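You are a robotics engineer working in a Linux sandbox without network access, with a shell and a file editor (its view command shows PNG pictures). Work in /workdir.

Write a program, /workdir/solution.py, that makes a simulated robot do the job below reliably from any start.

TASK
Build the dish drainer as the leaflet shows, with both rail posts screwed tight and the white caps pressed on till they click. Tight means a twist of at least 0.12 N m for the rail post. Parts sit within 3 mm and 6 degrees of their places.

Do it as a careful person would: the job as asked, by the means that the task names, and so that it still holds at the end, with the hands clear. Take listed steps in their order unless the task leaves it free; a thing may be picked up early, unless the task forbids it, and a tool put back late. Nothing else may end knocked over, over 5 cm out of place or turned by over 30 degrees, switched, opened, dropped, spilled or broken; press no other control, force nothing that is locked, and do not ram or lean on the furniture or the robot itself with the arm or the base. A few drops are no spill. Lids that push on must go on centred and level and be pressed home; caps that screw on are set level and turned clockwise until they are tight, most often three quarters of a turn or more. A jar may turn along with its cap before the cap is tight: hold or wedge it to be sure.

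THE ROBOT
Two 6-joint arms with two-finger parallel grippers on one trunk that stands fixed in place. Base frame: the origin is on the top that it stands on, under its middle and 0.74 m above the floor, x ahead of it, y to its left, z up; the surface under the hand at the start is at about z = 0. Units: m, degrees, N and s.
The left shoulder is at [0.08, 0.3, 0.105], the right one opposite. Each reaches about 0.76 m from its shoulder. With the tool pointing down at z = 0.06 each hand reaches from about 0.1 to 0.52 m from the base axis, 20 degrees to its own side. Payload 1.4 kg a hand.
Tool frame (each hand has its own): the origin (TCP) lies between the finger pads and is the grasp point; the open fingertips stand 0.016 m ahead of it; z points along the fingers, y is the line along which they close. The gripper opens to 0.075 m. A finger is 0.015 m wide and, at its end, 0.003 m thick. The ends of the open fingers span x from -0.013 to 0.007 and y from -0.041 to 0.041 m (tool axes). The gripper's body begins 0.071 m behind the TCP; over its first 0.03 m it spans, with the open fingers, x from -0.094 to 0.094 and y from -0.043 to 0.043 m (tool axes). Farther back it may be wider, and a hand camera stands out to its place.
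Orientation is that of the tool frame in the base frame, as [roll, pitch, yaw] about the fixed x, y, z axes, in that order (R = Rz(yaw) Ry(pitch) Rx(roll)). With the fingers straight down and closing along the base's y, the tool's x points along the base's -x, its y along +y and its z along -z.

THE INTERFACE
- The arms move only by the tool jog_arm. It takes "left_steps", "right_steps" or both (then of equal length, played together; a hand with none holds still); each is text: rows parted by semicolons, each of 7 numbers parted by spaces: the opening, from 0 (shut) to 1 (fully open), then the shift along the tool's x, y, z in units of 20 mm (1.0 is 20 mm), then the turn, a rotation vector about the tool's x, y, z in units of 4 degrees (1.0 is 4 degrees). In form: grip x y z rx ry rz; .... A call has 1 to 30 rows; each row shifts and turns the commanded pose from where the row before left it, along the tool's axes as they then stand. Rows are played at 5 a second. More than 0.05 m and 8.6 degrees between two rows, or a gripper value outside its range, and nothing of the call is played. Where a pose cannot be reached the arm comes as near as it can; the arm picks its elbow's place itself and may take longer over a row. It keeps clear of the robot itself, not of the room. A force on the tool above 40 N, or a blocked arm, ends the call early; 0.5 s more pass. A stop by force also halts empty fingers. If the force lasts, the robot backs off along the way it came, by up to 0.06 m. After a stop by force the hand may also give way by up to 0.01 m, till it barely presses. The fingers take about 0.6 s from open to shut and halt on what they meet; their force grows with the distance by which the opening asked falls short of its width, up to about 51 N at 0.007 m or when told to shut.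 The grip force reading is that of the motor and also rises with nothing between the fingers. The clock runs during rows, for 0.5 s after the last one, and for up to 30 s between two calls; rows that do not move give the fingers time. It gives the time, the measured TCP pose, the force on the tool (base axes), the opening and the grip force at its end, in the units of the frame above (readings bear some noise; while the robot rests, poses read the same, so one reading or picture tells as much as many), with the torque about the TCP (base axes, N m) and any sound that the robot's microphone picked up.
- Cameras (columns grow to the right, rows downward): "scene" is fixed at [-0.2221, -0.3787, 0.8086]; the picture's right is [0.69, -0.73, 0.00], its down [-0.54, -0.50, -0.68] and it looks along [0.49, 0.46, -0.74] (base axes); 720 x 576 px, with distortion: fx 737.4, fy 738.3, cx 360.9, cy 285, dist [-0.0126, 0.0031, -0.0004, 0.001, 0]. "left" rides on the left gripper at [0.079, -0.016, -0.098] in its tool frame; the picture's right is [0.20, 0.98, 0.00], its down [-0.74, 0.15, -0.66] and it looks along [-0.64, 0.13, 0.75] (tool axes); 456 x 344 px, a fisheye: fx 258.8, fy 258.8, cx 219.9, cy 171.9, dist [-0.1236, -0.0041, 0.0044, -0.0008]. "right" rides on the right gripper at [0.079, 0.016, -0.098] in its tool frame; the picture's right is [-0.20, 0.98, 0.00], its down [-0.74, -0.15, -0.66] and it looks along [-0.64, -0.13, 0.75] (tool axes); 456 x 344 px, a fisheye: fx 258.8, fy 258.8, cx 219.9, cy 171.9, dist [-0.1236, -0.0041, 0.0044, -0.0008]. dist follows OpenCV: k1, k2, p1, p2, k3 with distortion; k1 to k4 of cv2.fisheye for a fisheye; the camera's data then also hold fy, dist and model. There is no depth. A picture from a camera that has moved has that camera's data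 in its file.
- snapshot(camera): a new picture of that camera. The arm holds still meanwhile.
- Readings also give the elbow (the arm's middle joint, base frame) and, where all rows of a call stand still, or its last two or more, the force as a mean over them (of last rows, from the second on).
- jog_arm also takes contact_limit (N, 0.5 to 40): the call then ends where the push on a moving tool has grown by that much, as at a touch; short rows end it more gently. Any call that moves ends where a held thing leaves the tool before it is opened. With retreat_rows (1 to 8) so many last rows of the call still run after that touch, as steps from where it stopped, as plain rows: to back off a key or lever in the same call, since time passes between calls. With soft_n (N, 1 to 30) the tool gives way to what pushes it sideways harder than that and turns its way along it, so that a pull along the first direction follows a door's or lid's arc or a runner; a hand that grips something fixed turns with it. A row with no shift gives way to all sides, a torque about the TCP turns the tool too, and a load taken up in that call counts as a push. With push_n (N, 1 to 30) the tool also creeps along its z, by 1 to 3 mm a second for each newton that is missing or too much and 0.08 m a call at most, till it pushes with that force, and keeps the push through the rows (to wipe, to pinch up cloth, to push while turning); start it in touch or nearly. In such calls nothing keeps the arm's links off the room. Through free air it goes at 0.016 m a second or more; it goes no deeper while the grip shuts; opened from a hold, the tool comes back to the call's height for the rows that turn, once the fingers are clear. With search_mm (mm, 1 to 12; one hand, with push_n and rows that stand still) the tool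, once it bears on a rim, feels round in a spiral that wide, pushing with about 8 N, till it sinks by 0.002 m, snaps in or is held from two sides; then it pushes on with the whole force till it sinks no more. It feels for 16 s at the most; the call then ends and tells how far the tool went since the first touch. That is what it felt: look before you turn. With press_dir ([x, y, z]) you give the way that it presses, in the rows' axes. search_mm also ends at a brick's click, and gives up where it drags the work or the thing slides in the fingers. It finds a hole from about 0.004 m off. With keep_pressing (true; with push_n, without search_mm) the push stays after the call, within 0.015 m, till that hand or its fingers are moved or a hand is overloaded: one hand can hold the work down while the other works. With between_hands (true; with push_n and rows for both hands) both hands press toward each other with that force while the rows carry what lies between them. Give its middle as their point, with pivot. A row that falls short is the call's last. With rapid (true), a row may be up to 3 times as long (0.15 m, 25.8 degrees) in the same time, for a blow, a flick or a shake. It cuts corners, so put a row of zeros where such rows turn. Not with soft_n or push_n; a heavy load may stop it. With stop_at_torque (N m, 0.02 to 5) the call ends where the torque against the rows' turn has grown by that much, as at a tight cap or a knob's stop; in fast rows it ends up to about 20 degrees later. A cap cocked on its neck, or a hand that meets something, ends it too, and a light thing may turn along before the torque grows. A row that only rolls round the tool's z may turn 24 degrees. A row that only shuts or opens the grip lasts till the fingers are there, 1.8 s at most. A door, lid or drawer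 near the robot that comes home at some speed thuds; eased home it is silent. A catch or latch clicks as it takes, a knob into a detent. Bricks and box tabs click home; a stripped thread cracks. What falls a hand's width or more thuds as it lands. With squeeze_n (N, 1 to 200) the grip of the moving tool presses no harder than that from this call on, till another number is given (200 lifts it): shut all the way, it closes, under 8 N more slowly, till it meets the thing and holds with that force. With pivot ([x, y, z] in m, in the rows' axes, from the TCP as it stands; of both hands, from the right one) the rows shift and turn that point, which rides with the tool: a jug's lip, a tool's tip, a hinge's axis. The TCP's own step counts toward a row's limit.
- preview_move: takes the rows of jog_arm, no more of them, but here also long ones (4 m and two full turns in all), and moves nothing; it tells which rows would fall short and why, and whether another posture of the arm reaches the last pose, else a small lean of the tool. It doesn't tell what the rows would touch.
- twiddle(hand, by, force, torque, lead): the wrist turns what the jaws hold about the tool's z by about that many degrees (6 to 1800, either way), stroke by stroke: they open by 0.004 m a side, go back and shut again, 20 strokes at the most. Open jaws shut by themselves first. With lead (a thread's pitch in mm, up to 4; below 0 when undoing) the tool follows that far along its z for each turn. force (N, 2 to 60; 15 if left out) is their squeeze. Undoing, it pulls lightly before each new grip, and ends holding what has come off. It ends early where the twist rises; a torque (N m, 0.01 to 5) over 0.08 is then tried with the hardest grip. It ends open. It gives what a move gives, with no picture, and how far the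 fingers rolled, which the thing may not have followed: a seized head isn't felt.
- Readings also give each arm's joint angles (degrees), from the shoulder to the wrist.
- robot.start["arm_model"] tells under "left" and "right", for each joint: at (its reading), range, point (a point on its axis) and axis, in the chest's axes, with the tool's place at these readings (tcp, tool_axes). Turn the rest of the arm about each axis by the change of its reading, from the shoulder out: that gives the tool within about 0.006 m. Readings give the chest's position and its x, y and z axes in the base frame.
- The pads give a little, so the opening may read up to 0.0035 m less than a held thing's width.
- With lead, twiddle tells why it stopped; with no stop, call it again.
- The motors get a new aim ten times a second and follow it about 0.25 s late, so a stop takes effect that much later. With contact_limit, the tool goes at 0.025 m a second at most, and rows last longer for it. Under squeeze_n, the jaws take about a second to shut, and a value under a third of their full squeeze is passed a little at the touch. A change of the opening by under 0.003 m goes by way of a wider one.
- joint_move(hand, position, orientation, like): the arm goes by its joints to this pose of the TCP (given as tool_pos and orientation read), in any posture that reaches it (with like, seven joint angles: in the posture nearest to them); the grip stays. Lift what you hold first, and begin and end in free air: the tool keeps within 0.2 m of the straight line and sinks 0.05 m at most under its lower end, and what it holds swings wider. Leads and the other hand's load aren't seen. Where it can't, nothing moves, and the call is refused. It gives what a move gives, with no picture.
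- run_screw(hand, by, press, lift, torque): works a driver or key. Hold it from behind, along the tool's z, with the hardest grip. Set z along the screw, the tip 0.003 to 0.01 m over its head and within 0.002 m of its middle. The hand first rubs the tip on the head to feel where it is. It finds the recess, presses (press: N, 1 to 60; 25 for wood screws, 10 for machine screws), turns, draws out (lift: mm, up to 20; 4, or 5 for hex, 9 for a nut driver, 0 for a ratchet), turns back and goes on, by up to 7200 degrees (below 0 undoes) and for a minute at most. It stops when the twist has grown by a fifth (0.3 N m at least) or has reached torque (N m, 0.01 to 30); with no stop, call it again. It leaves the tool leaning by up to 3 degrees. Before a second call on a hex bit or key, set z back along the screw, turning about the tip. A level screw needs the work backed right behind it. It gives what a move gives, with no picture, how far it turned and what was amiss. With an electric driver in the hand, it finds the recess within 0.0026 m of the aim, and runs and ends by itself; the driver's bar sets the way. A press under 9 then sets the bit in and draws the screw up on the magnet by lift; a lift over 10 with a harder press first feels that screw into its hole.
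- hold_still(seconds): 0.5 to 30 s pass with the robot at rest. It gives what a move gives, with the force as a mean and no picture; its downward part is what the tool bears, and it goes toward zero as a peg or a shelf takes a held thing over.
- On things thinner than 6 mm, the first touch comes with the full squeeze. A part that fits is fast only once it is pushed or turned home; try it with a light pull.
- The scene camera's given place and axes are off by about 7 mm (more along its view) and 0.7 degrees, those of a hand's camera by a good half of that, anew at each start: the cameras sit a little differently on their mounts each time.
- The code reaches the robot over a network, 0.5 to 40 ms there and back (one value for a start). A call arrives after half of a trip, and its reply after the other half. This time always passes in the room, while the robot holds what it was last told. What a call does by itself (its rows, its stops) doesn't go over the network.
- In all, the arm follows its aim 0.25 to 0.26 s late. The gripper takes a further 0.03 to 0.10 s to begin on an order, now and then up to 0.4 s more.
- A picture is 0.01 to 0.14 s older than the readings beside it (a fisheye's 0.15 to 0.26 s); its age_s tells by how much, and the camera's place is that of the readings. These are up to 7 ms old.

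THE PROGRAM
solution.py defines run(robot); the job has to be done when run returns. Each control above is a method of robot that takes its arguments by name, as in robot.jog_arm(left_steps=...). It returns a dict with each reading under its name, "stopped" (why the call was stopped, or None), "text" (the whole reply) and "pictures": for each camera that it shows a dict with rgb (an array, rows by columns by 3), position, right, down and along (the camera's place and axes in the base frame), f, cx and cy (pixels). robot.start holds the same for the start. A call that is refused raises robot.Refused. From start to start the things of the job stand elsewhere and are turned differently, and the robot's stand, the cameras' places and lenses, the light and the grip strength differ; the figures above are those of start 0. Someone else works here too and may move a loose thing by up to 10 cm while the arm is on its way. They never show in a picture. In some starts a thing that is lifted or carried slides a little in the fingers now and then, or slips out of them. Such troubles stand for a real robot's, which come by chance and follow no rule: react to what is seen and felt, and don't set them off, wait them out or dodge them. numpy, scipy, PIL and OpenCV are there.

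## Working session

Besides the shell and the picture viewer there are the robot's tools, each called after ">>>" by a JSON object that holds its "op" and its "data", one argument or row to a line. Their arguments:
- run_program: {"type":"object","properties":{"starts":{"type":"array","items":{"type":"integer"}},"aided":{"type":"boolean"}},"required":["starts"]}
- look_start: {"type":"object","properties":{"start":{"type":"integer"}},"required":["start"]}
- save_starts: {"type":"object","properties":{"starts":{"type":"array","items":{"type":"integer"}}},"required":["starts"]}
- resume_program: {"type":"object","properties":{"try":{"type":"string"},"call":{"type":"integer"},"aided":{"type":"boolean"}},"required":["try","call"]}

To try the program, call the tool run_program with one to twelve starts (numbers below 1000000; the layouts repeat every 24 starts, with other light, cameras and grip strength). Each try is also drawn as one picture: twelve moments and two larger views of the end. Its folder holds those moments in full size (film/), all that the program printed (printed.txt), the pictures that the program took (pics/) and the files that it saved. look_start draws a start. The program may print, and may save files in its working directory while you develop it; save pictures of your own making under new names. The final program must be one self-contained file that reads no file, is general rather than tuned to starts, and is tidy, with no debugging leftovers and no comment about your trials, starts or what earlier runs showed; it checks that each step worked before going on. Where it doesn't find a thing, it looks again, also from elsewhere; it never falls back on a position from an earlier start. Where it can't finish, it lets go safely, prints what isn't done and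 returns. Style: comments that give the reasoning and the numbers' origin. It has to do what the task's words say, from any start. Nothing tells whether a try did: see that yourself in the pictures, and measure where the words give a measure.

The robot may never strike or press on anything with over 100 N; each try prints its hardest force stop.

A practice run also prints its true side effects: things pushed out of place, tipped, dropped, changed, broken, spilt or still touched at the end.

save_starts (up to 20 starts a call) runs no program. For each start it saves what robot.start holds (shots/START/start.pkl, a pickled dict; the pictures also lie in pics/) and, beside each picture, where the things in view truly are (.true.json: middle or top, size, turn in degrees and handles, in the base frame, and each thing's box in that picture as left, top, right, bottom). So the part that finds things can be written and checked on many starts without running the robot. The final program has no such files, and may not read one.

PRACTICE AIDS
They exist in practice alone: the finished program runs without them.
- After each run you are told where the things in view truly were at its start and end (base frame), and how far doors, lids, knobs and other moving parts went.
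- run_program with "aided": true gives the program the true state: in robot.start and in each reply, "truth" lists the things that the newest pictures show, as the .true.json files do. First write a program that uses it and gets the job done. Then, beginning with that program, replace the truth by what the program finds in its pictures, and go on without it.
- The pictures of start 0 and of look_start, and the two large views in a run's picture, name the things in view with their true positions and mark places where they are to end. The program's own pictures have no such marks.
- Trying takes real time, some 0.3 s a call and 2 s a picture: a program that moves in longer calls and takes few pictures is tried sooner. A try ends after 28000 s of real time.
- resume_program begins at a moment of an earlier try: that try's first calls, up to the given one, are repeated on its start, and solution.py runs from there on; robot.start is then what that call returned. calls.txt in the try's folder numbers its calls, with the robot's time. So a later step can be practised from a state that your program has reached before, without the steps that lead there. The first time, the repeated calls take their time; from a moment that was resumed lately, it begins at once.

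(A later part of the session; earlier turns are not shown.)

```bash
cd /workdir && cat src/60_world.py src/70_find.py
```

```text
# ---------------------------------------------------------------- the room, and ways through it

# Friction and lag leave a travelling hand up to about a centimetre off its path.
CLEARANCE = 18 * MM
FAR = 40 * MM
# About how far the hand's outer parts go when a joint turns by a radian.
JOINT_SWEEP = np.array([0.35, 0.35, 0.3, 0.22, 0.18, 0.1])


def sweep(a, b):
    return norm((a - b) * JOINT_SWEEP)


def wall(y):
    return obstacle(shift(y=y + 0.5), 0, 2000, 3000, 1000)


class World:
    """All that is known to be in the room, and how to move the arms among it."""

    def __init__(self, robot):
        self.arms = [Arm(robot, side) for side in ("left", "right")]
        self.random = np.random.default_rng(0)
        self.table = obstacle(pose(), -100, 0, 3000, 3000)
        # The robot's own fixed parts: a mast that leans back between the arms, and each arm's foot and plate.
        mast = shift(z=0.1) @ spin(1, -27 * DEG)
        self.things = [self.table, obstacle(pose(), 0, 120, 110), obstacle(mast, 0, 700, 96)]
        for arm in self.arms:
            self.things += [obstacle(pose(arm.foot), 0, 130, 100), obstacle(pose(arm.foot), 0, 6, 74, 204)]
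        # By its own readings, the robot also refuses to enter at least these spaces (mapped with preview_move).
        self.barred = [obstacle(pose(arm.foot), 0, 66, 78, 218) for arm in self.arms] + self.things[1:3]
        # Space that the arms keep out of until they have looked: all that is lower than the tallest part,
        # the far side where the leaflet stands, and all to the left of where the left arm starts.
        self.unseen = [obstacle(pose(), 0, 165, 3000, 3000), wall(0.39),
                       obstacle(shift(x=0.39) @ spin(1, LEAFLET_LEAN) @ shift(x=0.2), 0, 300, 400, 3000)]

    def of(self, *kinds):
        return [thing for thing in self.things if thing.kind in kinds]

    def add(self, thing):
        self.things.append(thing)
        return thing

    @contextmanager
    def without(self, *things):
        """Takes things out of the room for a while, so that they hide nothing."""
        everything, self.things = self.things, [thing for thing in self.things if thing not in things]
        yield
        self.things = everything

    def other(self, arm):
        return self.arms[1 - self.arms.index(arm)]

    def distances(self, points, things, within):
        """The distance from each point to the nearest of these things, or about `within` if that is less."""
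        flat = points.reshape(-1, 3)
        x, y, z = np.ascontiguousarray(flat.T)
        least, most, nearest = flat.min(0), flat.max(0), np.full(len(flat), within)
        for thing in things:
            T = thing.pose
            for solid in thing.kind.solids:
                middle, half = apply(T, solid.middle), np.abs(T[:3, :3]) @ solid.half + within
                if (middle - half < most).all() and (middle + half > least).all():
                    near = np.flatnonzero((np.abs(z - middle[2]) < half[2]) & (np.abs(y - middle[1]) < half[1]))
                    near = near[np.abs(x[near] - middle[0]) < half[0]]
                    nearest[near] = np.minimum(nearest[near], solid.distance((flat[near] - T[:3, 3]) @ T[:3, :3]))
        return nearest.reshape(points.shape[:-1])

    def around(self, arm, ignore=()):
        """What an arm must keep off. One arm works at a time, and the other is parked meanwhile."""
        things = [thing for thing in self.things if thing is not arm.held and thing not in ignore]
        return things + self.unseen + limbs(self.other(arm))

    def gaps(self, arm, q, opening, ignore=()):
        """The free space round each of the arm's balls, for each row of joint angles."""
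        centres, radii = arm.balls(q, opening)
        gaps = self.distances(centres, self.around(arm, ignore), LINK_RADIUS + FAR)
        shoulder, *_, tool = arm.frames(q)
        hand = apply(tool @ inverse(arm.true_pose(q)), centres[:, LINK_BALLS:])
        upper = apply(inverse(shoulder), hand)
        upper[..., 2] -= np.clip(upper[..., 2], 0, arm.lengths[0])
        upper = norm(upper) - LINK_RADIUS
        upper[:, 1:1 + len(HAND_BALLS)] -= 12 * MM
        gaps[:, LINK_BALLS:] = np.min([gaps[:, LINK_BALLS:], upper, self.distances(hand, self.barred, LINK_RADIUS + FAR)], 0)
        return np.minimum(gaps - radii, FAR)

    def clearance(self, arm, q):
        """The least free space round the arm and what it holds."""
        gaps = self.gaps(arm, q, max(arm.width, arm.opening)).min(1)
        if arm.held:
            skin = apply(arm.true_pose(q) @ arm.held.local, arm.held.kind.skin())
            gaps = np.minimum(gaps, self.distances(skin, self.around(arm), FAR).min(1))
        return gaps

    def depths(self, eye, rays, things, swell=0.0):
        """How far each ray runs till it meets one of these things."""
        depths = np.full(rays.shape[:-1], np.inf)
        for thing in things:
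            T = thing.pose
            for solid in thing.kind.solids:
                depths = np.minimum(depths, solid.entry((eye - T[:3, 3]) @ T[:3, :3], rays @ T[:3, :3], swell))
        return depths

    def shaft(self, arm, q):
        """The way straight up from these joints to where there is room, and the clearance along it."""
        rises = np.arange(0, 0.15, 0.005)
        path = arm.joints_for(shift(z=rises[1:]) @ arm.true_pose(q))
        path = np.r_[[q], path[np.cumprod(arm.room(path) > 2 * DEG) > 0]]
        gaps = np.maximum(self.clearance(arm, path), 0)
        free = np.cumprod(gaps > np.minimum(np.maximum.accumulate(gaps), 5 * MM) - 2 * MM)
        count = 1 + np.where(free, np.minimum(gaps, CLEARANCE) - 0.02 * rises[:len(gaps)], -1).argmax()
        return path[:count], gaps[:count]

    def route(self, arm, goal):
        """A free way to the goal, and the clearance along it.

        The shortest way over random stopovers, most of them higher up, is checked leg by leg;
        a blocked leg is struck out and the search repeated.
        """
        ends = np.array([arm.q, goal])
        tight = self.clearance(arm, ends)
        if tight[1] < 0:
            raise Setback(f"there is no room for the {arm.side} hand")

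        def surplus(q, wanted):
            # The ends may be in tight places; from there the demand grows gradually.
            gaps = self.clearance(arm, q)
            return gaps, gaps - np.minimum((tight - 2 * MM + 0.15 * sweep(q[:, None], ends)).min(1), wanted)

        for count, wanted in ((0, CLEARANCE), (60, CLEARANCE), (300, CLEARANCE / 2)):
            share = np.clip(self.random.uniform(-0.4, 1.4, (count, 1)), 0, 1)
            size = self.random.uniform(0.15, 1, (count, 1)) * (1 + count / 300)
            stray = size * DEG * self.random.normal([0, -22, 0, 0, 0, 0], [6, 8, 14, 14, 10, 10], (count, 6))
            nodes = np.clip(ends[0] + share * (ends[1] - ends[0]) + stray, *(arm.limits + [4 * DEG, -4 * DEG]).T)
            nodes = np.r_[ends, nodes[surplus(nodes, wanted + 5 * MM)[1] > 0] if count else nodes]
            lengths, legs = sweep(nodes[:, None], nodes) + 0.04, {}
            for _ in range(1 + count):
                before, chain = dijkstra(lengths, indices=1, return_predecessors=True)[1], [0]
                while before[chain[-1]] >= 0:
                    chain.append(before[chain[-1]])
                if len(chain) == 1:
                    break
                for i, j in zip(chain, chain[1:]):
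                    if (i, j) not in legs:
                        q = np.linspace(nodes[i], nodes[j], int(sweep(nodes[i], nodes[j]) / 0.012) + 3)
                        gaps, spare = surplus(q, wanted)
                        if spare.min() < 0:
                            lengths[i, j] = lengths[j, i] = 0
                            break
                        legs[i, j] = q, gaps
                else:
                    return join(*[legs[leg] for leg in zip(chain, chain[1:])])
        raise Setback(f"there is no free way for the {arm.side} hand")

    @staticmethod
    def paced(arm, q, gaps):
        """Cuts a way into rows that stay under jog_arm's limits, and are shorter where there is little room."""
        T = arm.frames(q)[-1]
        steps = inverse(T[:-1]) @ T[1:]
        rows = np.max([norm(steps[:, :3, 3]) / 0.036, norm(turn_of(steps)) / (7 * DEG),
                       np.abs(np.diff(q, axis=0)).max(1) / (9 * DEG)], 0)
        clock = np.r_[0, np.cumsum(rows / np.clip(0.12 + 1.3 * gaps[1:] / FAR, 0.12, 1))]
        # Half and quarter rows at the ends keep the hand from swinging past its goal.
        times = np.cumsum(np.r_[0.5, np.ones(int(clock[-1])), 0.5, 0.25, 0.1])
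        times *= clock[-1] / times[-1]
        return np.stack([np.interp(times, clock, angles) for angles in q.T], -1)

    def rise(self, arm):
        if not arm.anchored:
            arm.anchor(np.clip(arm.q, *arm.limits.T))
        path, gaps = self.shaft(arm, arm.q)
        if len(path) > 1:
            arm.move(self.paced(arm, path, gaps))

    def park(self, arm):
        if sweep(arm.q, PARKED) > 0.02:
            self.rise(arm)
            arm.move(self.paced(arm, *self.route(arm, PARKED)))

    def go(self, arm, goal, opening=None):
        """Brings an arm up, across, and down to rest at the goal; the other one first withdraws."""
        self.rise(arm)
        self.park(self.other(arm))
        arm.opening = arm.opening if arm.held else opening
        path, gaps = self.shaft(arm, goal)
        arm.move(self.paced(arm, *join(self.route(arm, path[-1]), (path[::-1], gaps[::-1]))), still=2)


# ---------------------------------------------------------------- looking

LOOK_OPENING = 30 * MM
# The part of the table that the hands can work on, and the grain of maps of it.
WORK_AREA, CELL = np.array([(-0.15, 0.63), (-0.45, 0.63)]), 2.5 * MM
# How far a thing may be from where it is expected: shifts, then turns, in base axes.
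LEVEL = np.array([10 * MM, 10 * MM, 0.3 * MM, 0.2 * DEG, 0.2 * DEG, 5 * DEG])
LEANING = np.array([0.5 * MM, 0.5 * MM, 0.3 * MM, 2 * DEG, 2 * DEG, 0.1 * DEG])
SLANTING = np.array([10 * MM, 10 * MM, 6 * MM, 8 * DEG, 8 * DEG, 8 * DEG])


class Eyes:
    """Chooses where to look from, keeps the pictures, and finds things in them."""

    def __init__(self, world, pictures):
        self.world, self.views, self.calibration = world, [], None
        self.stances, self.windows, self.grey = {}, {}, {}
        for arm in world.arms:
            q = world.random.uniform([-110, -45, 35, -10, -55, -105], [110, 60, 150, 82, 55, 105], (40000, 6)) * DEG
            q = q[(arm.frames(q)[-1] @ arm.mount)[:, 2, 2] < -0.45]
            centres, radii = arm.balls(q, LOOK_OPENING)
            self.stances[arm] = q[(world.distances(centres, world.unseen, 0.1) - radii).min(1) > CLEARANCE + 5 * MM]
            self.windows[arm] = arm.view(pictures[arm.side], LOOK_OPENING)

    def look(self, arm):
        view = arm.look()
        view.limbs = limbs(self.world.other(arm)) + limbs(arm, arm.q)[:2]
        self.views = self.views[-40:] + [view]
        return view

    def prospect(self, arm, q, points):
        """How well (0 to 1) each point shows from these joints. What stands in the way counts for a single stance."""
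        camera, window = arm.true_pose(q) @ arm.mount, self.windows[arm]
        local, eye = apply(inverse(camera), points), camera[..., :3, 3]
        # From 0.25 m straight above, a pixel is about a millimetre, which is enough for any part.
        sharpness = 0.25 ** 2 * (eye[..., 2:] - points[:, 2]) / norm(local) ** 3
        quality = np.sqrt(np.clip(sharpness, 0, 1)) * window.shows(window.lens(local))
        if q.ndim == 1:
            things = self.world.things + limbs(self.world.other(arm))
            quality *= self.world.depths(eye, unit(points - eye), things) > norm(local) - 0.025
        return quality

    def tour(self, points, count, known=(), arm=None):
        """Takes the pictures that add most to the known ones about the points, from stances unlike recent ones."""
        arms = [arm] if arm else [arm for arm in self.world.arms if not arm.held]
        need, chosen, offers = np.ones(len(points)), {arm: [] for arm in arms}, {}
        for view in known:
            need *= 1 - 0.65 * self.prospect(view.arm, view.q, points)
        for arm in arms:
            q = self.stances[arm]
            q = q[self.world.clearance(arm, q) > CLEARANCE + 5 * MM]
            offers[arm] = q, self.prospect(arm, q, points)
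        for _ in range(count):
            ranked = []
            for arm, (q, quality) in offers.items():
                earlier = np.array([PARKED] + chosen[arm] + [view.q for view in self.views[-20:] if view.arm is arm])
                novelty = np.minimum(sweep(q[:, None], earlier).min(1) / 0.18, 1)
                for k in np.argsort(-novelty * (quality @ need))[:12]:
                    shown = self.prospect(arm, q[k], points)
                    ranked.append((novelty[k] * shown @ need, arm, q[k], shown))
            _, arm, q, shown = max(ranked, key=lambda offer: offer[0])
            chosen[arm].append(q)
            need *= 1 - 0.65 * shown
        views = []
        for arm, stances in sorted(chosen.items(), key=lambda each: -sweep(each[0].q, PARKED)):
            while stances:
                self.world.go(arm, stances.pop(sweep(np.array(stances), arm.q).argmin()), LOOK_OPENING)
                views.append(self.look(arm))
        return views

    def calibrate(self, views):
        """Learns the arms' errors and the base's place from those pictures that show its pattern of holes."""
        sightings = [(view, *match_holes(view)) for view in views]
        sightings = sorted([(view, inverse(view.pose) @ T, T, count) for view, T, count in sightings if count >= 7],
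                           key=lambda sighting: -sighting[3])

        def agreeing(place):
            return [s for s in sightings if norm(apply(s[2], HOLES) - apply(place, HOLES)).max() < 0.08]

        if not sightings:
            return 0
        sightings = max((agreeing(s[2]) for s in sightings), key=len)
        if self.calibration is None:
            self.calibration = Calibration(self.world.arms, sightings[0][2])
        for view, relative, _, _ in sightings:
            self.calibration.update(view, *fit_board(view, view.pose @ relative)[:2])
        for view in self.views:
            view.pose = view.arm.true_pose(view.q) @ view.arm.mount
        return len(sightings)

    def balance(self):
        """Takes each camera's colour of the grey table, which fills most of the space near the robot."""
        points = grid(np.arange(0, 0.25, 0.01), np.arange(-0.2, 0.2, 0.01), [0.0])
        for arm in self.world.arms:
            spots = [(view, view.project(points)) for view in self.views if view.arm is arm]
            self.grey[arm] = np.median(np.concatenate([sample(v.smooth, at)[v.shows(at)] for v, at in spots]), 0)

    def likeness(self, view, colour):
        """How much each pixel has a colour, from 0 to 1.

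        Logarithms of ratios to the table's grey do not change with the light: red over blue is about 0.5 on
        both woods, 0.13 on paper and 0.05 on the caps; green over red is 0.2 on the holders.
        """
        red, green, blue = cv2.split(np.log((view.smooth + 4) / (self.grey[view.arm] + 4)).astype(np.float32))
        patch = np.ones((5, 5))
        if colour in ("wood", "dark wood"):
            return ramp(red - blue, 0.12, 0.45)
        if colour == "green":
            return ramp(green - red, 0.03, 0.16) * ramp(green - blue, 0.02, 0.08)
        if colour == "white":
            return ramp(blue, -0.4, 0.8)
        if colour == "steel":
            return ramp(cv2.morphologyEx(green, cv2.MORPH_TOPHAT, patch), 0.05, 0.4) * ramp(red - blue, 0.35, 0.2)
        busy = ramp(cv2.morphologyEx(green, cv2.MORPH_GRADIENT, patch), 0.12, 0.25)
        other = np.maximum(busy, ramp(green, -0.8, -1.1)) * ramp(np.abs(red - green), 0.15, 0.08)
        return cv2.morphologyEx(other, cv2.MORPH_CLOSE, np.ones((13, 13)))

    def in_sight(self, view, points, ignore=(), swell=1.5 * MM):
        things = [thing for thing in self.world.things if thing is not self.world.table and thing not in ignore]
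        depths = self.world.depths(view.eye, unit(points - view.eye), things + view.limbs, swell)
        return view.shows(view.project(points)) & (depths > norm(points - view.eye))

    def top_view(self, views, colour, z):
        """A map of the work area at height z: how much the pictures agree on the colour there."""
        xs, ys = [np.arange(low, high, 4 * CELL) + 1.5 * CELL for low, high in WORK_AREA]
        points, total, weights = grid(xs, ys, [z]), 0, 0.05

        def fine(values):
            return cv2.resize(values.reshape(len(xs), len(ys), -1).astype(np.float32), None, fx=4, fy=4)

        for view in views:
            rays, pixels = points - view.eye, view.project(points)
            weight = np.clip(0.25 ** 2 * -rays[:, 2] / norm(rays) ** 3, 0, 1) * view.shows(pixels)
            weight[weight > 0] *= self.in_sight(view, points[weight > 0], swell=4 * MM)
            total = total + fine(weight) * cv2.remap(self.likeness(view, colour), fine(pixels), None, cv2.INTER_LINEAR)
            weights = weights + fine(weight)
        return total / weights

    def guesses(self, kind, rest, views, count):
        """The likeliest poses of a thing that rests so: its cross-section is slid and turned over the top view."""
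        middle = apply(rest, kind.middle)[2]
        picture = self.top_view(views, kind.colour, middle + 0.97 * kind.half[2] * abs(rest[2, 2]))
        cells = int(norm(kind.half) / CELL) + 5
        section = grid(*[np.arange(-cells, cells + 1) * CELL] * 2, [middle])
        yaws = np.arange(0, 1 if kind.round and abs(rest[2, 2]) > 0.9 else 180, 4) * DEG
        scores = []
        for yaw in yaws:
            distance = kind.solids[0].distance(apply(inverse(spin(2, yaw) @ rest), section)).reshape(2 * cells + 1, -1)
            if kind is CUP:
                distance = np.abs(distance + MM) - 3 * MM
            inside, band = distance < 0, (distance > 2 * MM) & (distance < 10 * MM)
            kernel = inside / inside.sum() - band / band.sum()
            scores.append(cv2.filter2D(picture, -1, kernel, borderType=cv2.BORDER_REPLICATE))
        best, turns, found = np.max(scores, 0), np.argmax(scores, 0), []
        for _ in range(count):
            i, j = np.unravel_index(best.argmax(), best.shape)
            found.append((best[i, j], flat_pose(*(WORK_AREA[:, 0] + np.array([i, j]) * CELL), yaws[turns[i, j]]) @ rest))
            cv2.circle(best, (int(j), int(i)), int(max(kind.half.max(), 0.018) / CELL), -1.0, -1)
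        return found

    def fit(self, thing, views, search, spread=LEVEL, plain=False, frame=None):
        """The thing's pose by its outline in these pictures, and the share of the outline in sight that edges confirm.

        It is searched so far along x and y round its expected place. With plain, edges of any colour count.
        A frame gives other axes, and another pivot, for the search and the spread. Out of sight, the share is not a number.
        """
        T, kind, jobs = thing.pose, thing.kind, []
        for view in views:
            # Colour is no help with steel, nor with wood in front of the wooden base.
            backed = np.isfinite(self.world.depths(view.eye, unit(thing.middle - view.eye), self.world.of(BASE)))
            colourless = plain or kind is CUP or (kind is not BASE and "wood" in kind.colour and backed)
            outline = kind.outline(T, view.eye, colourless)
            usable = self.in_sight(view, outline[0], [thing])
            if usable.mean() > 0.2:
                jobs.append((view, [part[usable] for part in outline], None if colourless else self.likeness(view, kind.colour)))
        if not jobs:
            return T, np.nan
        if frame is None:
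            frame = pose(T[:3, 3] if abs(T[2, 2]) > 0.8 else thing.middle)
        search = np.broadcast_to(search, 2)
        pitch = max(1.2 * MM, np.sqrt(search.prod()) / 18)
        steps = grid(*[np.linspace(-1, 1, 2 * max(int(far / pitch), 1) + 1) for far in search])
        shifts = (steps * search) @ frame[:3, :2].T
        scores = sum(contrast(view, outline, shifts, likeness) for view, outline, likeness in jobs)
        start = pose(shifts[(scores * (1 - 0.15 * norm(steps))).argmax()])

        def moved(x):
            return start @ frame @ nudge(x) @ inverse(frame)

        # Each picture's own pose is good to a millimetre or two, which limits its say.
        doubt = np.diag([1.5 * MM] * 3 + [0.5 * DEG] * 3) ** 2
        weights, total, confirmed = 0, 0, 0
        for view, outline, likeness in jobs:
            x, information, hits = fit_edges(view, lambda y: placed(moved(y), outline), spread, likeness)
            weight = np.linalg.inv(np.linalg.inv(information + np.diag(spread ** -2)) + doubt) * (hits.sum() + 0.01) ** 2
            weights, total, confirmed = weights + weight, total + weight @ x, confirmed + hits.sum()
        return moved(np.linalg.solve(weights, total)) @ T, confirmed / (3 + sum(len(job[1][0]) for job in jobs))
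```

```bash
cd /workdir && cat src/75_survey.py src/80_plan.py
```

```text
# ---------------------------------------------------------------- taking stock

# The share of a thing's outline that has to show for it to count as still there, and as newly found.
STILL_THERE, FOUND = 0.45, 0.65
STOCK = {LONG_HOLDER: 1, SHORT_HOLDER: 1, RAIL: 1, CUP: 1, CAP: 3, POST: 2, GLASS_PEG: 3, PLATE_PEG: 10}


class Survey:
    """Finds the things of the job and keeps track of them."""

    def __init__(self, world, eyes):
        self.world, self.eyes, self.base = world, eyes, None
        self.cells = grid(*[np.arange(low + 0.06, high, 0.04) for low, high in WORK_AREA], [0.0])
        self.cells[::2, 2] = CUP.high
        self.doubted, self.vouched = [], []

    def first_look(self):
        world, eyes = self.world, self.eyes
        for arm in world.arms:
            arm.move(np.linspace(arm.q, PARKED, 11)[1:])
        if not any(eyes.calibrate(eyes.tour(self.cells, count)) for count in (10, 6)):
            raise Setback("the base is nowhere to be seen")
        self.base = self.base or world.add(Thing(BASE, eyes.calibration.board))
        for arm in world.arms:
            if not any(eyes.calibrate(eyes.tour(apply(self.base.pose, HOLES), 4, arm=arm)) > 1 for _ in range(2)):
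                raise Setback(f"the {arm.side} camera does not make out the base")
        self.base.put(eyes.calibration.board)
        eyes.balance()
        views = eyes.views
        if not world.of(LEAFLET):
            self.find_leaflet(views)
        if not self.take_stock(views):
            views = eyes.tour(self.cells, 12)
            self.take_stock(views)
        self.find_clutter(views)
        # A wall runs along the table's left side, beyond the left arm's plate and beyond all that is on the table.
        edge = max(thing.skin[:, 1].max() for thing in world.things if thing.kind.colour)
        world.unseen = [wall(max(0.44, edge + 0.02))]
        return True

    def find_leaflet(self, views):
        """The leaflet stands somewhere close behind the base, as a tent."""
        x, y = self.base.pose[:2, 3]
        leaflet = self.world.add(Thing(LEAFLET, shift(x + 0.14, y) @ spin(1, LEAFLET_LEAN)))
        for search in (0.1, 0.01):
            place, support = self.eyes.fit(leaflet, views, search)
            leaflet.put(place)
        trace('leaflet', place[:3, 3], yaw_of(place) / DEG, support)
        self.world.add(obstacle(place @ shift(z=LEAFLET.high) @ spin(1, -2 * LEAFLET_LEAN), -297, -8, 2, 410))

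    def find_clutter(self, views):
        """Whatever else stands on the table becomes an obstacle: blobs that no picture sees the bare table through."""
        solid = self.eyes.top_view(views, "anything", 0.05) > 0.7
        depth = distance_transform_edt(np.pad(solid, 1))[1:-1, 1:-1] * CELL
        known = [thing for thing in self.world.things if thing is not self.world.table]
        while depth.max() > 12 * MM:
            i, j = np.unravel_index(depth.argmax(), depth.shape)
            place, radius = shift(*(WORK_AREA[:, 0] + np.array([i, j]) * CELL)), min(depth[i, j], 0.04)
            cv2.circle(depth, (int(j), int(i)), int(1.7 * radius / CELL), 0.0, -1)
            if self.world.distances(place[:3, 3] + np.outer([0.01, 0.1], EZ), known, 0.05).min() > 0.04:
                self.world.add(obstacle(place, 0, 100, 2 * radius / MM + 6))

    def take_stock(self, views):
        """Enters what the pictures show of the job's things; tells whether all of them are known then."""
        world = self.world
        for kind, count in STOCK.items():
            while len(world.of(kind)) < count:
                thing = self.find(kind, views, fallen=kind in (POST, GLASS_PEG, PLATE_PEG))
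                if not thing:
                    break
                world.add(thing)
                if kind in SLOTS:
                    self.fill(thing, views)
        return all(len(world.of(kind)) >= count for kind, count in STOCK.items())

    def fill(self, holder, views):
        """Enters the parts that show in a holder, trying it both ways round."""
        world, trials = self.world, []
        for place in holder.pose @ spin(2, np.array([0, np.pi])):
            holder.put(place)
            parts = [Thing(site.kind, site.pose, holder) for site in sites(holder)]
            world.things += parts
            holder.put(self.eyes.fit(holder, views, 4 * MM)[0])
            trials.append((np.nan_to_num([self.eyes.fit(part, views, 2 * MM)[1] for part in parts]), parts, holder.pose))
            del world.things[-len(parts):]
            trace('  holder', holder.pose[:2, 3] * 1000, yaw_of(holder.pose) / DEG, trials[-1][0])
        supports, parts, place = max(trials, key=lambda trial: trial[0].sum())
        holder.put(place)
        world.things += [part for part, support in zip(parts, supports) if support > 0.3]

    def find(self, kind, views, fallen):
        """A thing of this kind that the pictures show and the world does not yet hold, or None.

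        A fallen part may have dropped into a hole, or lie any way up: on the table, on the base, or across its edge.
        """
        world, eyes = self.world, self.eyes
        # The pegs in a holder hide much of its outline.
        best, levels = (0.3 if kind in SLOTS else FOUND, None), [(0, LEVEL), (BOARD[2], LEVEL), (BOARD[2] / 2, SLANTING)]
        for site in [site for stand in world.of(BASE, *SLOTS) for site in sites(stand) if fallen and site.kind is kind]:
            if not any(site.has(part) for part in world.of(kind)):
                support = eyes.fit(site, views, 2 * MM)[1]
                if support > best[0]:
                    trace('  in hole', kind.name, support, site.middle * 1000)
                    best = support, Thing(kind, site.pose, site.parent)
        for (z, spread), rest in product(levels, kind.rests()) if fallen else [(levels[0], pose())]:
            for score, guess in eyes.guesses(kind, shift(z=z) @ rest, views, 3 if fallen else 6):
                if score < 0.14:
                    break
                middle = pose(apply(guess, kind.middle))
                for turn in (0, np.pi)[:1 + (abs(rest[2, 2]) < 0.5)]:
                    thing = Thing(kind, middle @ spin(2, turn) @ inverse(middle) @ guess)
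                    for search in (8 * MM, 2 * MM):
                        place, support = eyes.fit(thing, views, search, spread)
                        thing.put(place)
                    support -= 0.05 * (spread is SLANTING)
                    if support > best[0]:
                        trace('  guess', kind.name, score, support, thing.middle * 1000, place[:3, 2])
                        best = support, thing
                if best[0] > 0.8:
                    break
        return best[1]

    def sight_base(self, view):
        """Takes the base's place anew from a close picture, since work on it pushes it about."""
        world, eyes, base = self.world, self.eyes, self.base
        standing = [thing for thing in world.things if thing.parent is base]
        empty = np.flatnonzero(world.distances(apply(base.pose, HOLES), standing, FAR) > 5 * MM)
        fits = [fit_board(view, base.pose, empty, lambda points: eyes.in_sight(view, points, [base]), reaches)
                for reaches in ((4, 2.5, 1.5), (12, 8, 4, 2.5, 1.5))]
        place, information, hits = max(fits, key=lambda fit: fit[2].sum())
        if hits.sum() < max(10, 0.6 * len(hits)):
            trace('  base unseen', hits.sum(), len(hits))
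            return 0 if len(hits) > 30 else np.nan
        eyes.calibration.update(view, place, information)
        trace('  base', hits.sum(), len(hits), eyes.calibration.surprise, (eyes.calibration.board - base.pose)[:2, 3] * 1000, yaw_of(inverse(base.pose) @ eyes.calibration.board) / DEG)
        base.put(eyes.calibration.board)
        return hits.mean()

    def sight(self, thing, views):
        """Takes a thing's place anew if it is about where it was; gives the share of its outline that shows there."""
        eyes, kind, holder = self.eyes, thing.kind, thing.parent
        if thing is self.base:
            return np.fmax.reduce([self.sight_base(view) for view in views])
        if holder:
            self.sight(holder, views)
        expected = thing.pose
        if not kind.round:
            # The sides of a long thing look the same when it has been pushed along them.
            place, support = eyes.fit(thing, views, (kind.half[0], 10 * MM), frame=expected)
        else:
            place, support = eyes.fit(thing, views, 5 * MM if holder else 10 * MM)
        if holder and kind.round and support < FOUND:
            # A holder's holes are 2 mm wider than its pegs, which may lean in them by 7 degrees.
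            fits = [(place, support)]
            for lean in np.r_[[np.zeros(3)], circle(6 * DEG, 8)]:
                thing.put(pose(expected[:3, 3]) @ nudge(np.r_[0, 0, 0, lean]) @ spin(2, yaw_of(expected)), holder)
                fits.append(eyes.fit(thing, views, 2 * MM, LEANING))
            place, support = max(fits, key=lambda fit: np.nan_to_num(fit[1]))
        trace('  sight', kind.name, support, apply(place, kind.middle) * 1000, (place - expected)[:2, 3] * 1000, place[:2, 2] / DEG)
        thing.put(place if support > STILL_THERE else expected, holder)
        return support

    def review(self):
        """Checks from above that the loose things are still where they were, as someone else works here too."""
        loose = [thing for thing in self.world.things if thing.kind.colour and not thing.parent and thing.kind is not LEAFLET]
        views = self.eyes.tour(np.array([thing.middle for thing in loose]), 3)
        self.doubted += [thing for thing in loose if self.sight(thing, views) < STILL_THERE]
        self.resolve()
        return True

    def doubt(self, thing):
        """Breaks off a step because a close picture does not show a thing, unless others have just shown it there."""
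        if thing not in self.vouched:
            self.doubted.append(thing)
            raise Setback(f"the {thing.kind.name} does not show where it was")

    def resolve(self):
        while self.doubted:
            self.locate(self.doubted[-1])
            self.doubted.pop()

    def tours(self, near):
        """Ever more pictures of the table, first close round a point and then of all of it."""
        views = []
        for radius, count in ((0.17, 4), (0.3, 5), (2, 10)):
            away = norm((self.cells - near)[:, :2])
            views = views + self.eyes.tour(self.cells[away < away.min() + radius], count, views)
            yield views

    def locate(self, thing):
        """Looks for a thing that may have been moved, or for a lost one, which is not in the world."""
        world, kind = self.world, thing.kind
        known, riders = thing in world.things, [each for each in world.things if each.parent is thing]
        trace('locate', kind.name, thing.middle * 1000)
        for count, views in enumerate(self.tours(thing.middle)):
            if thing.parent and self.sight(thing.parent, views) < STILL_THERE:
                return self.locate(thing.parent)
            if known and self.sight(thing, views) > (STILL_THERE + FOUND) / 2:
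                return self.vouched.append(thing)
            with world.without(thing, *riders):
                found = self.find(kind, views, fallen=kind in GRIPS and (count > 0 or not known))
            if found:
                place = found.pose
                if not kind.round and place[:3, 0] @ thing.pose[:3, 0] < 0:
                    place = place @ spin(2, np.pi)
                if thing is self.base:
                    self.eyes.calibration.replace(place)
                thing.put(place, found.parent)
                return None if known else world.things.append(thing)
        print(f"No {kind.name} is to be seen.")
        if known and kind in GRIPS:
            world.things.remove(thing)


# ---------------------------------------------------------------- choosing grasps

PAD = np.array([-1, 0, 8]) * MM                                 # the middle of the pads' ends, in tool axes
FINGERTIPS = np.array([(7, 0, 16), (-5, 0, 16), (-56, 0, -43)]) * MM
PLAY = 19 * MM          # how much wider than a part the jaws open; the cup leaves no more
NARROW_PLAY = 10 * MM   # the same where there is no room for that
HOVER = 14 * MM         # how high the fingers, or a part's lower end, wait while the camera looks
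# Where a part may be gripped (x and z in mm), best first.
GRIPS = {POST: [(0, 97), (0, 85), (0, 70)], CUP: [(0, 86), (0, 76)], CAP: [(0, 10)],
         PLATE_PEG: [(0, 80), (0, 66)], GLASS_PEG: [(0, 119), (0, 104), (0, 88)],
         RAIL: [(x, 10) for x in (0, -25, 25, -50, 50, -75, 75, -100, 100)]}
# The lean with which a part is offered to its hole, and the axis of that lean.
LEANS = {POST: (1, 12 * DEG), PLATE_PEG: (1, 12 * DEG), GLASS_PEG: (1, 12 * DEG), CAP: (1, 12 * DEG),
         CUP: (1, 6 * DEG), RAIL: (0, 10 * DEG)}
STROKE_STEP = 7.5 * DEG
GOOD, RELAY_COST = 5.0, 3.0     # a cost that needs no bettering, and the cost of setting a part down on the way


def grasps(kind):
    """Tool poses in the part's frame, and their costs. A hand that points down presses best."""
    rank, pitch = grid(np.arange(len(GRIPS[kind])), np.arange(-86, 95 + 45 * (kind is CAP), 8) * DEG).T
    x, z = np.array(GRIPS[kind])[rank.astype(int)].T * MM
    return tool_pose(np.stack([x, 0 * x, z], -1), 0, pitch) @ pose(-PAD), 0.25 * rank + 2 * (pitch - 15 * DEG) ** 2


def twins(kind, place):
    """All the poses in which a part looks the same."""
    turns = spin(2, np.arange(0, 360, 12 if kind.round else 180) * DEG)
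    if kind in (PLATE_PEG, GLASS_PEG) and place[2, 2] < 0.8:
        turns = np.r_[turns, shift(z=kind.high) @ spin(1, np.pi) @ turns]
    return place @ turns


def clear_above(part, tools):
    """How far these tool poses have to rise for the fingers to hover over a part, and not to put a low one in the shade."""
    return max(part.skin[:, 2].max() + HOVER, 55 * MM * (part.kind is CAP)) - apply(tools, FINGERTIPS)[..., 2].min(-1)


def leaning(kind, share):
    """A lean about the middle of the part's lower end."""
    axis, angle = LEANS[kind]
    return shift(z=kind.low) @ spin(axis, share * angle) @ shift(z=-kind.low)


# One pick and place: the part's pose to grasp it by, the tool's pose in that frame, and the jaws' opening.
Carry = namedtuple("Carry", "part arm place hold opening site")


class Planner:
    """Finds an arm and a grasp that suit both where a part is and where it goes."""

    def __init__(self, world):
        self.world, self.shunned = world, []

    def shun(self, arm, q):
        """Makes a stance that has failed, and those like it, dearer."""
        self.shunned.append((arm, q))

    def strain(self, arm, tools, opening, ignore=()):
        """A cost for each tool pose that grows as room and joint travel run out; infinite where they have."""
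        q = arm.joints_for(tools)
        room, cost = arm.room(q), np.full(len(tools), np.inf)
        able = room > 2.5 * DEG
        if able.any():
            gaps = self.world.gaps(arm, q[able], opening, ignore)
            gaps[:, :-2 * len(FINGER_BALLS)] -= 6 * MM     # only the fingers' place is known to a millimetre or two
            least = gaps.min(1)
            cost[able] = (np.where(least > MM, 10 * np.exp(-least / (3 * MM)), np.inf) + 0.03 * np.exp(-gaps / 0.01).sum(1)
                          + 4 * np.exp(-room[able] / (4 * DEG)) + 0.8 * q[able, 4] ** 2 + 0.1 * q[able, 5] ** 2
                          + sum(3 * np.exp(-(sweep(q[able], bad) / 0.04) ** 2) for who, bad in self.shunned if who is arm))
        return cost

    def stances(self, arm, part, site, holds, play=PLAY):
        """For each grasp the best way to take the part (site is the part) or to set it down at a site.

        Gives the costs, the part's poses, and the sides (1 or -1) toward which it has room to lean.
        """
        kind, places = part.kind, twins(part.kind, site.pose)
        hold, turn = grid(np.arange(len(holds)), np.arange(len(places))).T
        tools, width = places[turn] @ holds[hold], kind.width
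        low = np.maximum(site.skin[:, 2].min() + 8 * MM - apply(tools, FINGERTIPS)[..., 2].min(1), 0)
        cost = np.where((np.abs(tools[:, 2, 1]) < 0.2) & (tools[:, 2, 2] < 0) & (low < 16 * MM)
                        & (arm.room(arm.solve(tools)) > -5 * DEG), 0, np.inf)
        ignore, side = [] if site is part else [part], np.ones(len(tools))

        def strain(poses, opening, ignore):
            costs, live = cost.copy(), np.isfinite(cost)
            if live.any():
                costs[live] = np.maximum(cost[live], self.strain(arm, poses[live], opening, ignore))
            return costs

        top = clear_above(site, tools)
        for rise in (top, low, (low + top) / 2):
            cost = strain(shift(z=rise) @ tools, width + play, ignore)
        cost = strain(shift(z=low) @ tools, width, [part])
        if site is not part and site.final and kind is POST:
            cost = strain(shift(z=5 * MM) @ places[turn] @ spin(2, -FIRST_TURN) @ holds[hold], width + play, ignore)
        if site is not part and site.depth:
            others, both = [t for t in self.world.around(arm, ignore) if t.kind is not BASE and t is not site.parent], []
            for way in (1, -1):
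                leant = shift(z=site.depth + HOVER / 2) @ places @ leaning(kind, way)
                free = self.world.distances(apply(leant, kind.skin()), others, FAR).min(1) > 3 * MM
                both.append(np.where(free[turn], strain(leant[turn] @ holds[hold], width, ignore), np.inf))
            cost, side = np.min(both, 0), 1 - 2 * np.argmin(both, 0)
        # The camera should see the part from just above the place, and its lower end when it is in the hand.
        spot = apply(site.pose, kind.middle)
        rays = (shift(z=top) @ tools @ arm.mount)[:, :3, 3] - spot
        cost = cost + 1.5 * (self.world.depths(spot, unit(rays), self.world.around(arm, [part]), 4 * MM) < norm(rays))
        ends = unit(apply(inverse(holds @ arm.mount), kind.low * EZ))
        cost = cost + 1.5 * (ends[hold, 2] < np.cos(34 * DEG))
        best = cost.reshape(len(holds), -1).argmin(1) + np.arange(len(holds)) * len(places)
        return cost[best], places[turn[best]], side[best]

    def swing(self, post):
        """The arm and the tool poses, in the post's frame, of the longest clockwise stroke that has room."""
        holds, best = grasps(POST)[0], (0, None, None)
        holds = holds[:len(holds) // len(GRIPS[POST])]
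        turns = spin(2, -np.arange(0, 2 * np.pi, STROKE_STEP))
        for arm in self.world.arms:
            for hold in holds:
                tools = post.pose @ turns @ hold
                strain = np.max([self.strain(arm, shift(z=rise) @ tools, POST.width + PLAY, [post])
                                 for rise in (0, clear_above(post, tools))], 0)
                for first in np.flatnonzero(strain < 4):
                    stroke = np.roll(np.arange(len(turns)), -first)[:25]
                    stroke = stroke[np.cumprod(strain[stroke] < 4) > 0]
                    # The more the hand points down, the more it turns by its wrist alone, and the less it shoves.
                    worth = len(stroke) * (1 - 0.5 * abs(hold[0, 2])) - strain[stroke].mean()
                    if worth > best[0] and len(stroke) > 4:
                        best = worth, arm, turns[stroke] @ hold
        if not best[1]:
            raise Setback("there is no room to turn the post")
        return best[1:]

    def relays(self, part):
        """Places where a part can be left to be taken anew: free holes of its holder, or free spots of the table."""
        world, kind = self.world, part.kind
        places = [site for holder in world.of(*SLOTS) for site in sites(holder) if site.kind is kind]
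        spots = world.random.uniform([0.06, -0.22, -np.pi], [0.32, 0.28, np.pi], (300, 3))
        rests = kind.rests()[:2] if part.pose[2, 2] < -0.5 else kind.rests()[:1]
        places += [Site(kind, flat_pose(*spot) @ rest) for spot in spots for rest in rests]

        def free(site):
            others = [thing for thing in world.things if thing not in (part, world.table, site.parent)]
            return world.distances(site.skin, others, FAR).min() > 15 * MM and norm(site.middle - part.middle) > 0.01

        return islice(filter(free, places), 60)

    def choose(self, parts, goal):
        """The cheapest carry that brings one of the parts to the goal, or to a place from which it can get there."""
        kind, arms, offers, starts = goal.kind, self.world.arms, [], {}
        holds, liking = grasps(kind)
        held = parts[0].parent in arms
        if held:
            holds, liking = np.r_[[inverse(parts[0].local)], holds], np.r_[0, liking]
        ends = {arm: liking + self.stances(arm, parts[0], goal, holds)[0] for arm in arms}

        def offer(start, site, onward):
            (part, arm, play), (costs, places) = start, starts[start]
            k = (costs + onward).argmin()
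            offers.append(((costs + onward)[k], Carry(part, arm, places[k], holds[k], kind.width + play, site)))

        def best():
            return min(offers, key=lambda each: each[0])

        for play, part in product((PLAY, NARROW_PLAY), parts):
            for arm in arms:
                if held:
                    costs, places = np.where((np.arange(len(holds)) == 0) & (arm.held is part), 0, np.inf), [None] * len(holds)
                else:
                    costs, places, _ = self.stances(arm, part, part, holds, play)
                starts[part, arm, play] = costs + 1.5 * (play < PLAY), places
                offer((part, arm, play), goal, ends[arm])
            if best()[0] < GOOD:
                break
        part = min(starts, key=lambda start: (starts[start][0] + liking).min())[0]
        able = [start for start in starts if start[0] is part and np.isfinite(starts[start][0]).any()]
        if best()[0] > GOOD + RELAY_COST and able:
            for count, site in enumerate(self.relays(part)):
                there = {arm: self.stances(arm, part, site, holds)[0] for arm in arms}
                rest = RELAY_COST + min((there[arm] + ends[arm]).min() for arm in arms)
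                for start in able:
                    offer(start, site, liking + there[start[1]] + rest)
                if best()[0] < GOOD + RELAY_COST + 0.5 * count:
                    break
        self.cost = best()[0]  # trace
        if np.isinf(best()[0]):
            trace('no plan', [round(float(s[0].min()), 1) for s in starts.values()], [round(float(e.min()), 1) for e in ends.values()])
            raise Setback(f"no grasp brings the {kind.name} to its place")
        return best()[1]

    def plan(self, parts, goal):
        """The cheapest carry whose grasp the robot itself allows."""
        for _ in range(30):
            carry = self.choose(parts, goal)
            if carry.arm.held:
                return carry
            q = carry.arm.joints_for(carry.place @ carry.hold)
            if carry.arm.allows(q, carry.opening + 6 * MM):
                return carry
            trace('  refused', carry.arm.side, q / DEG)
            self.shun(carry.arm, q)
        raise Setback(f"the {goal.kind.name} lies too close to the robot")
```

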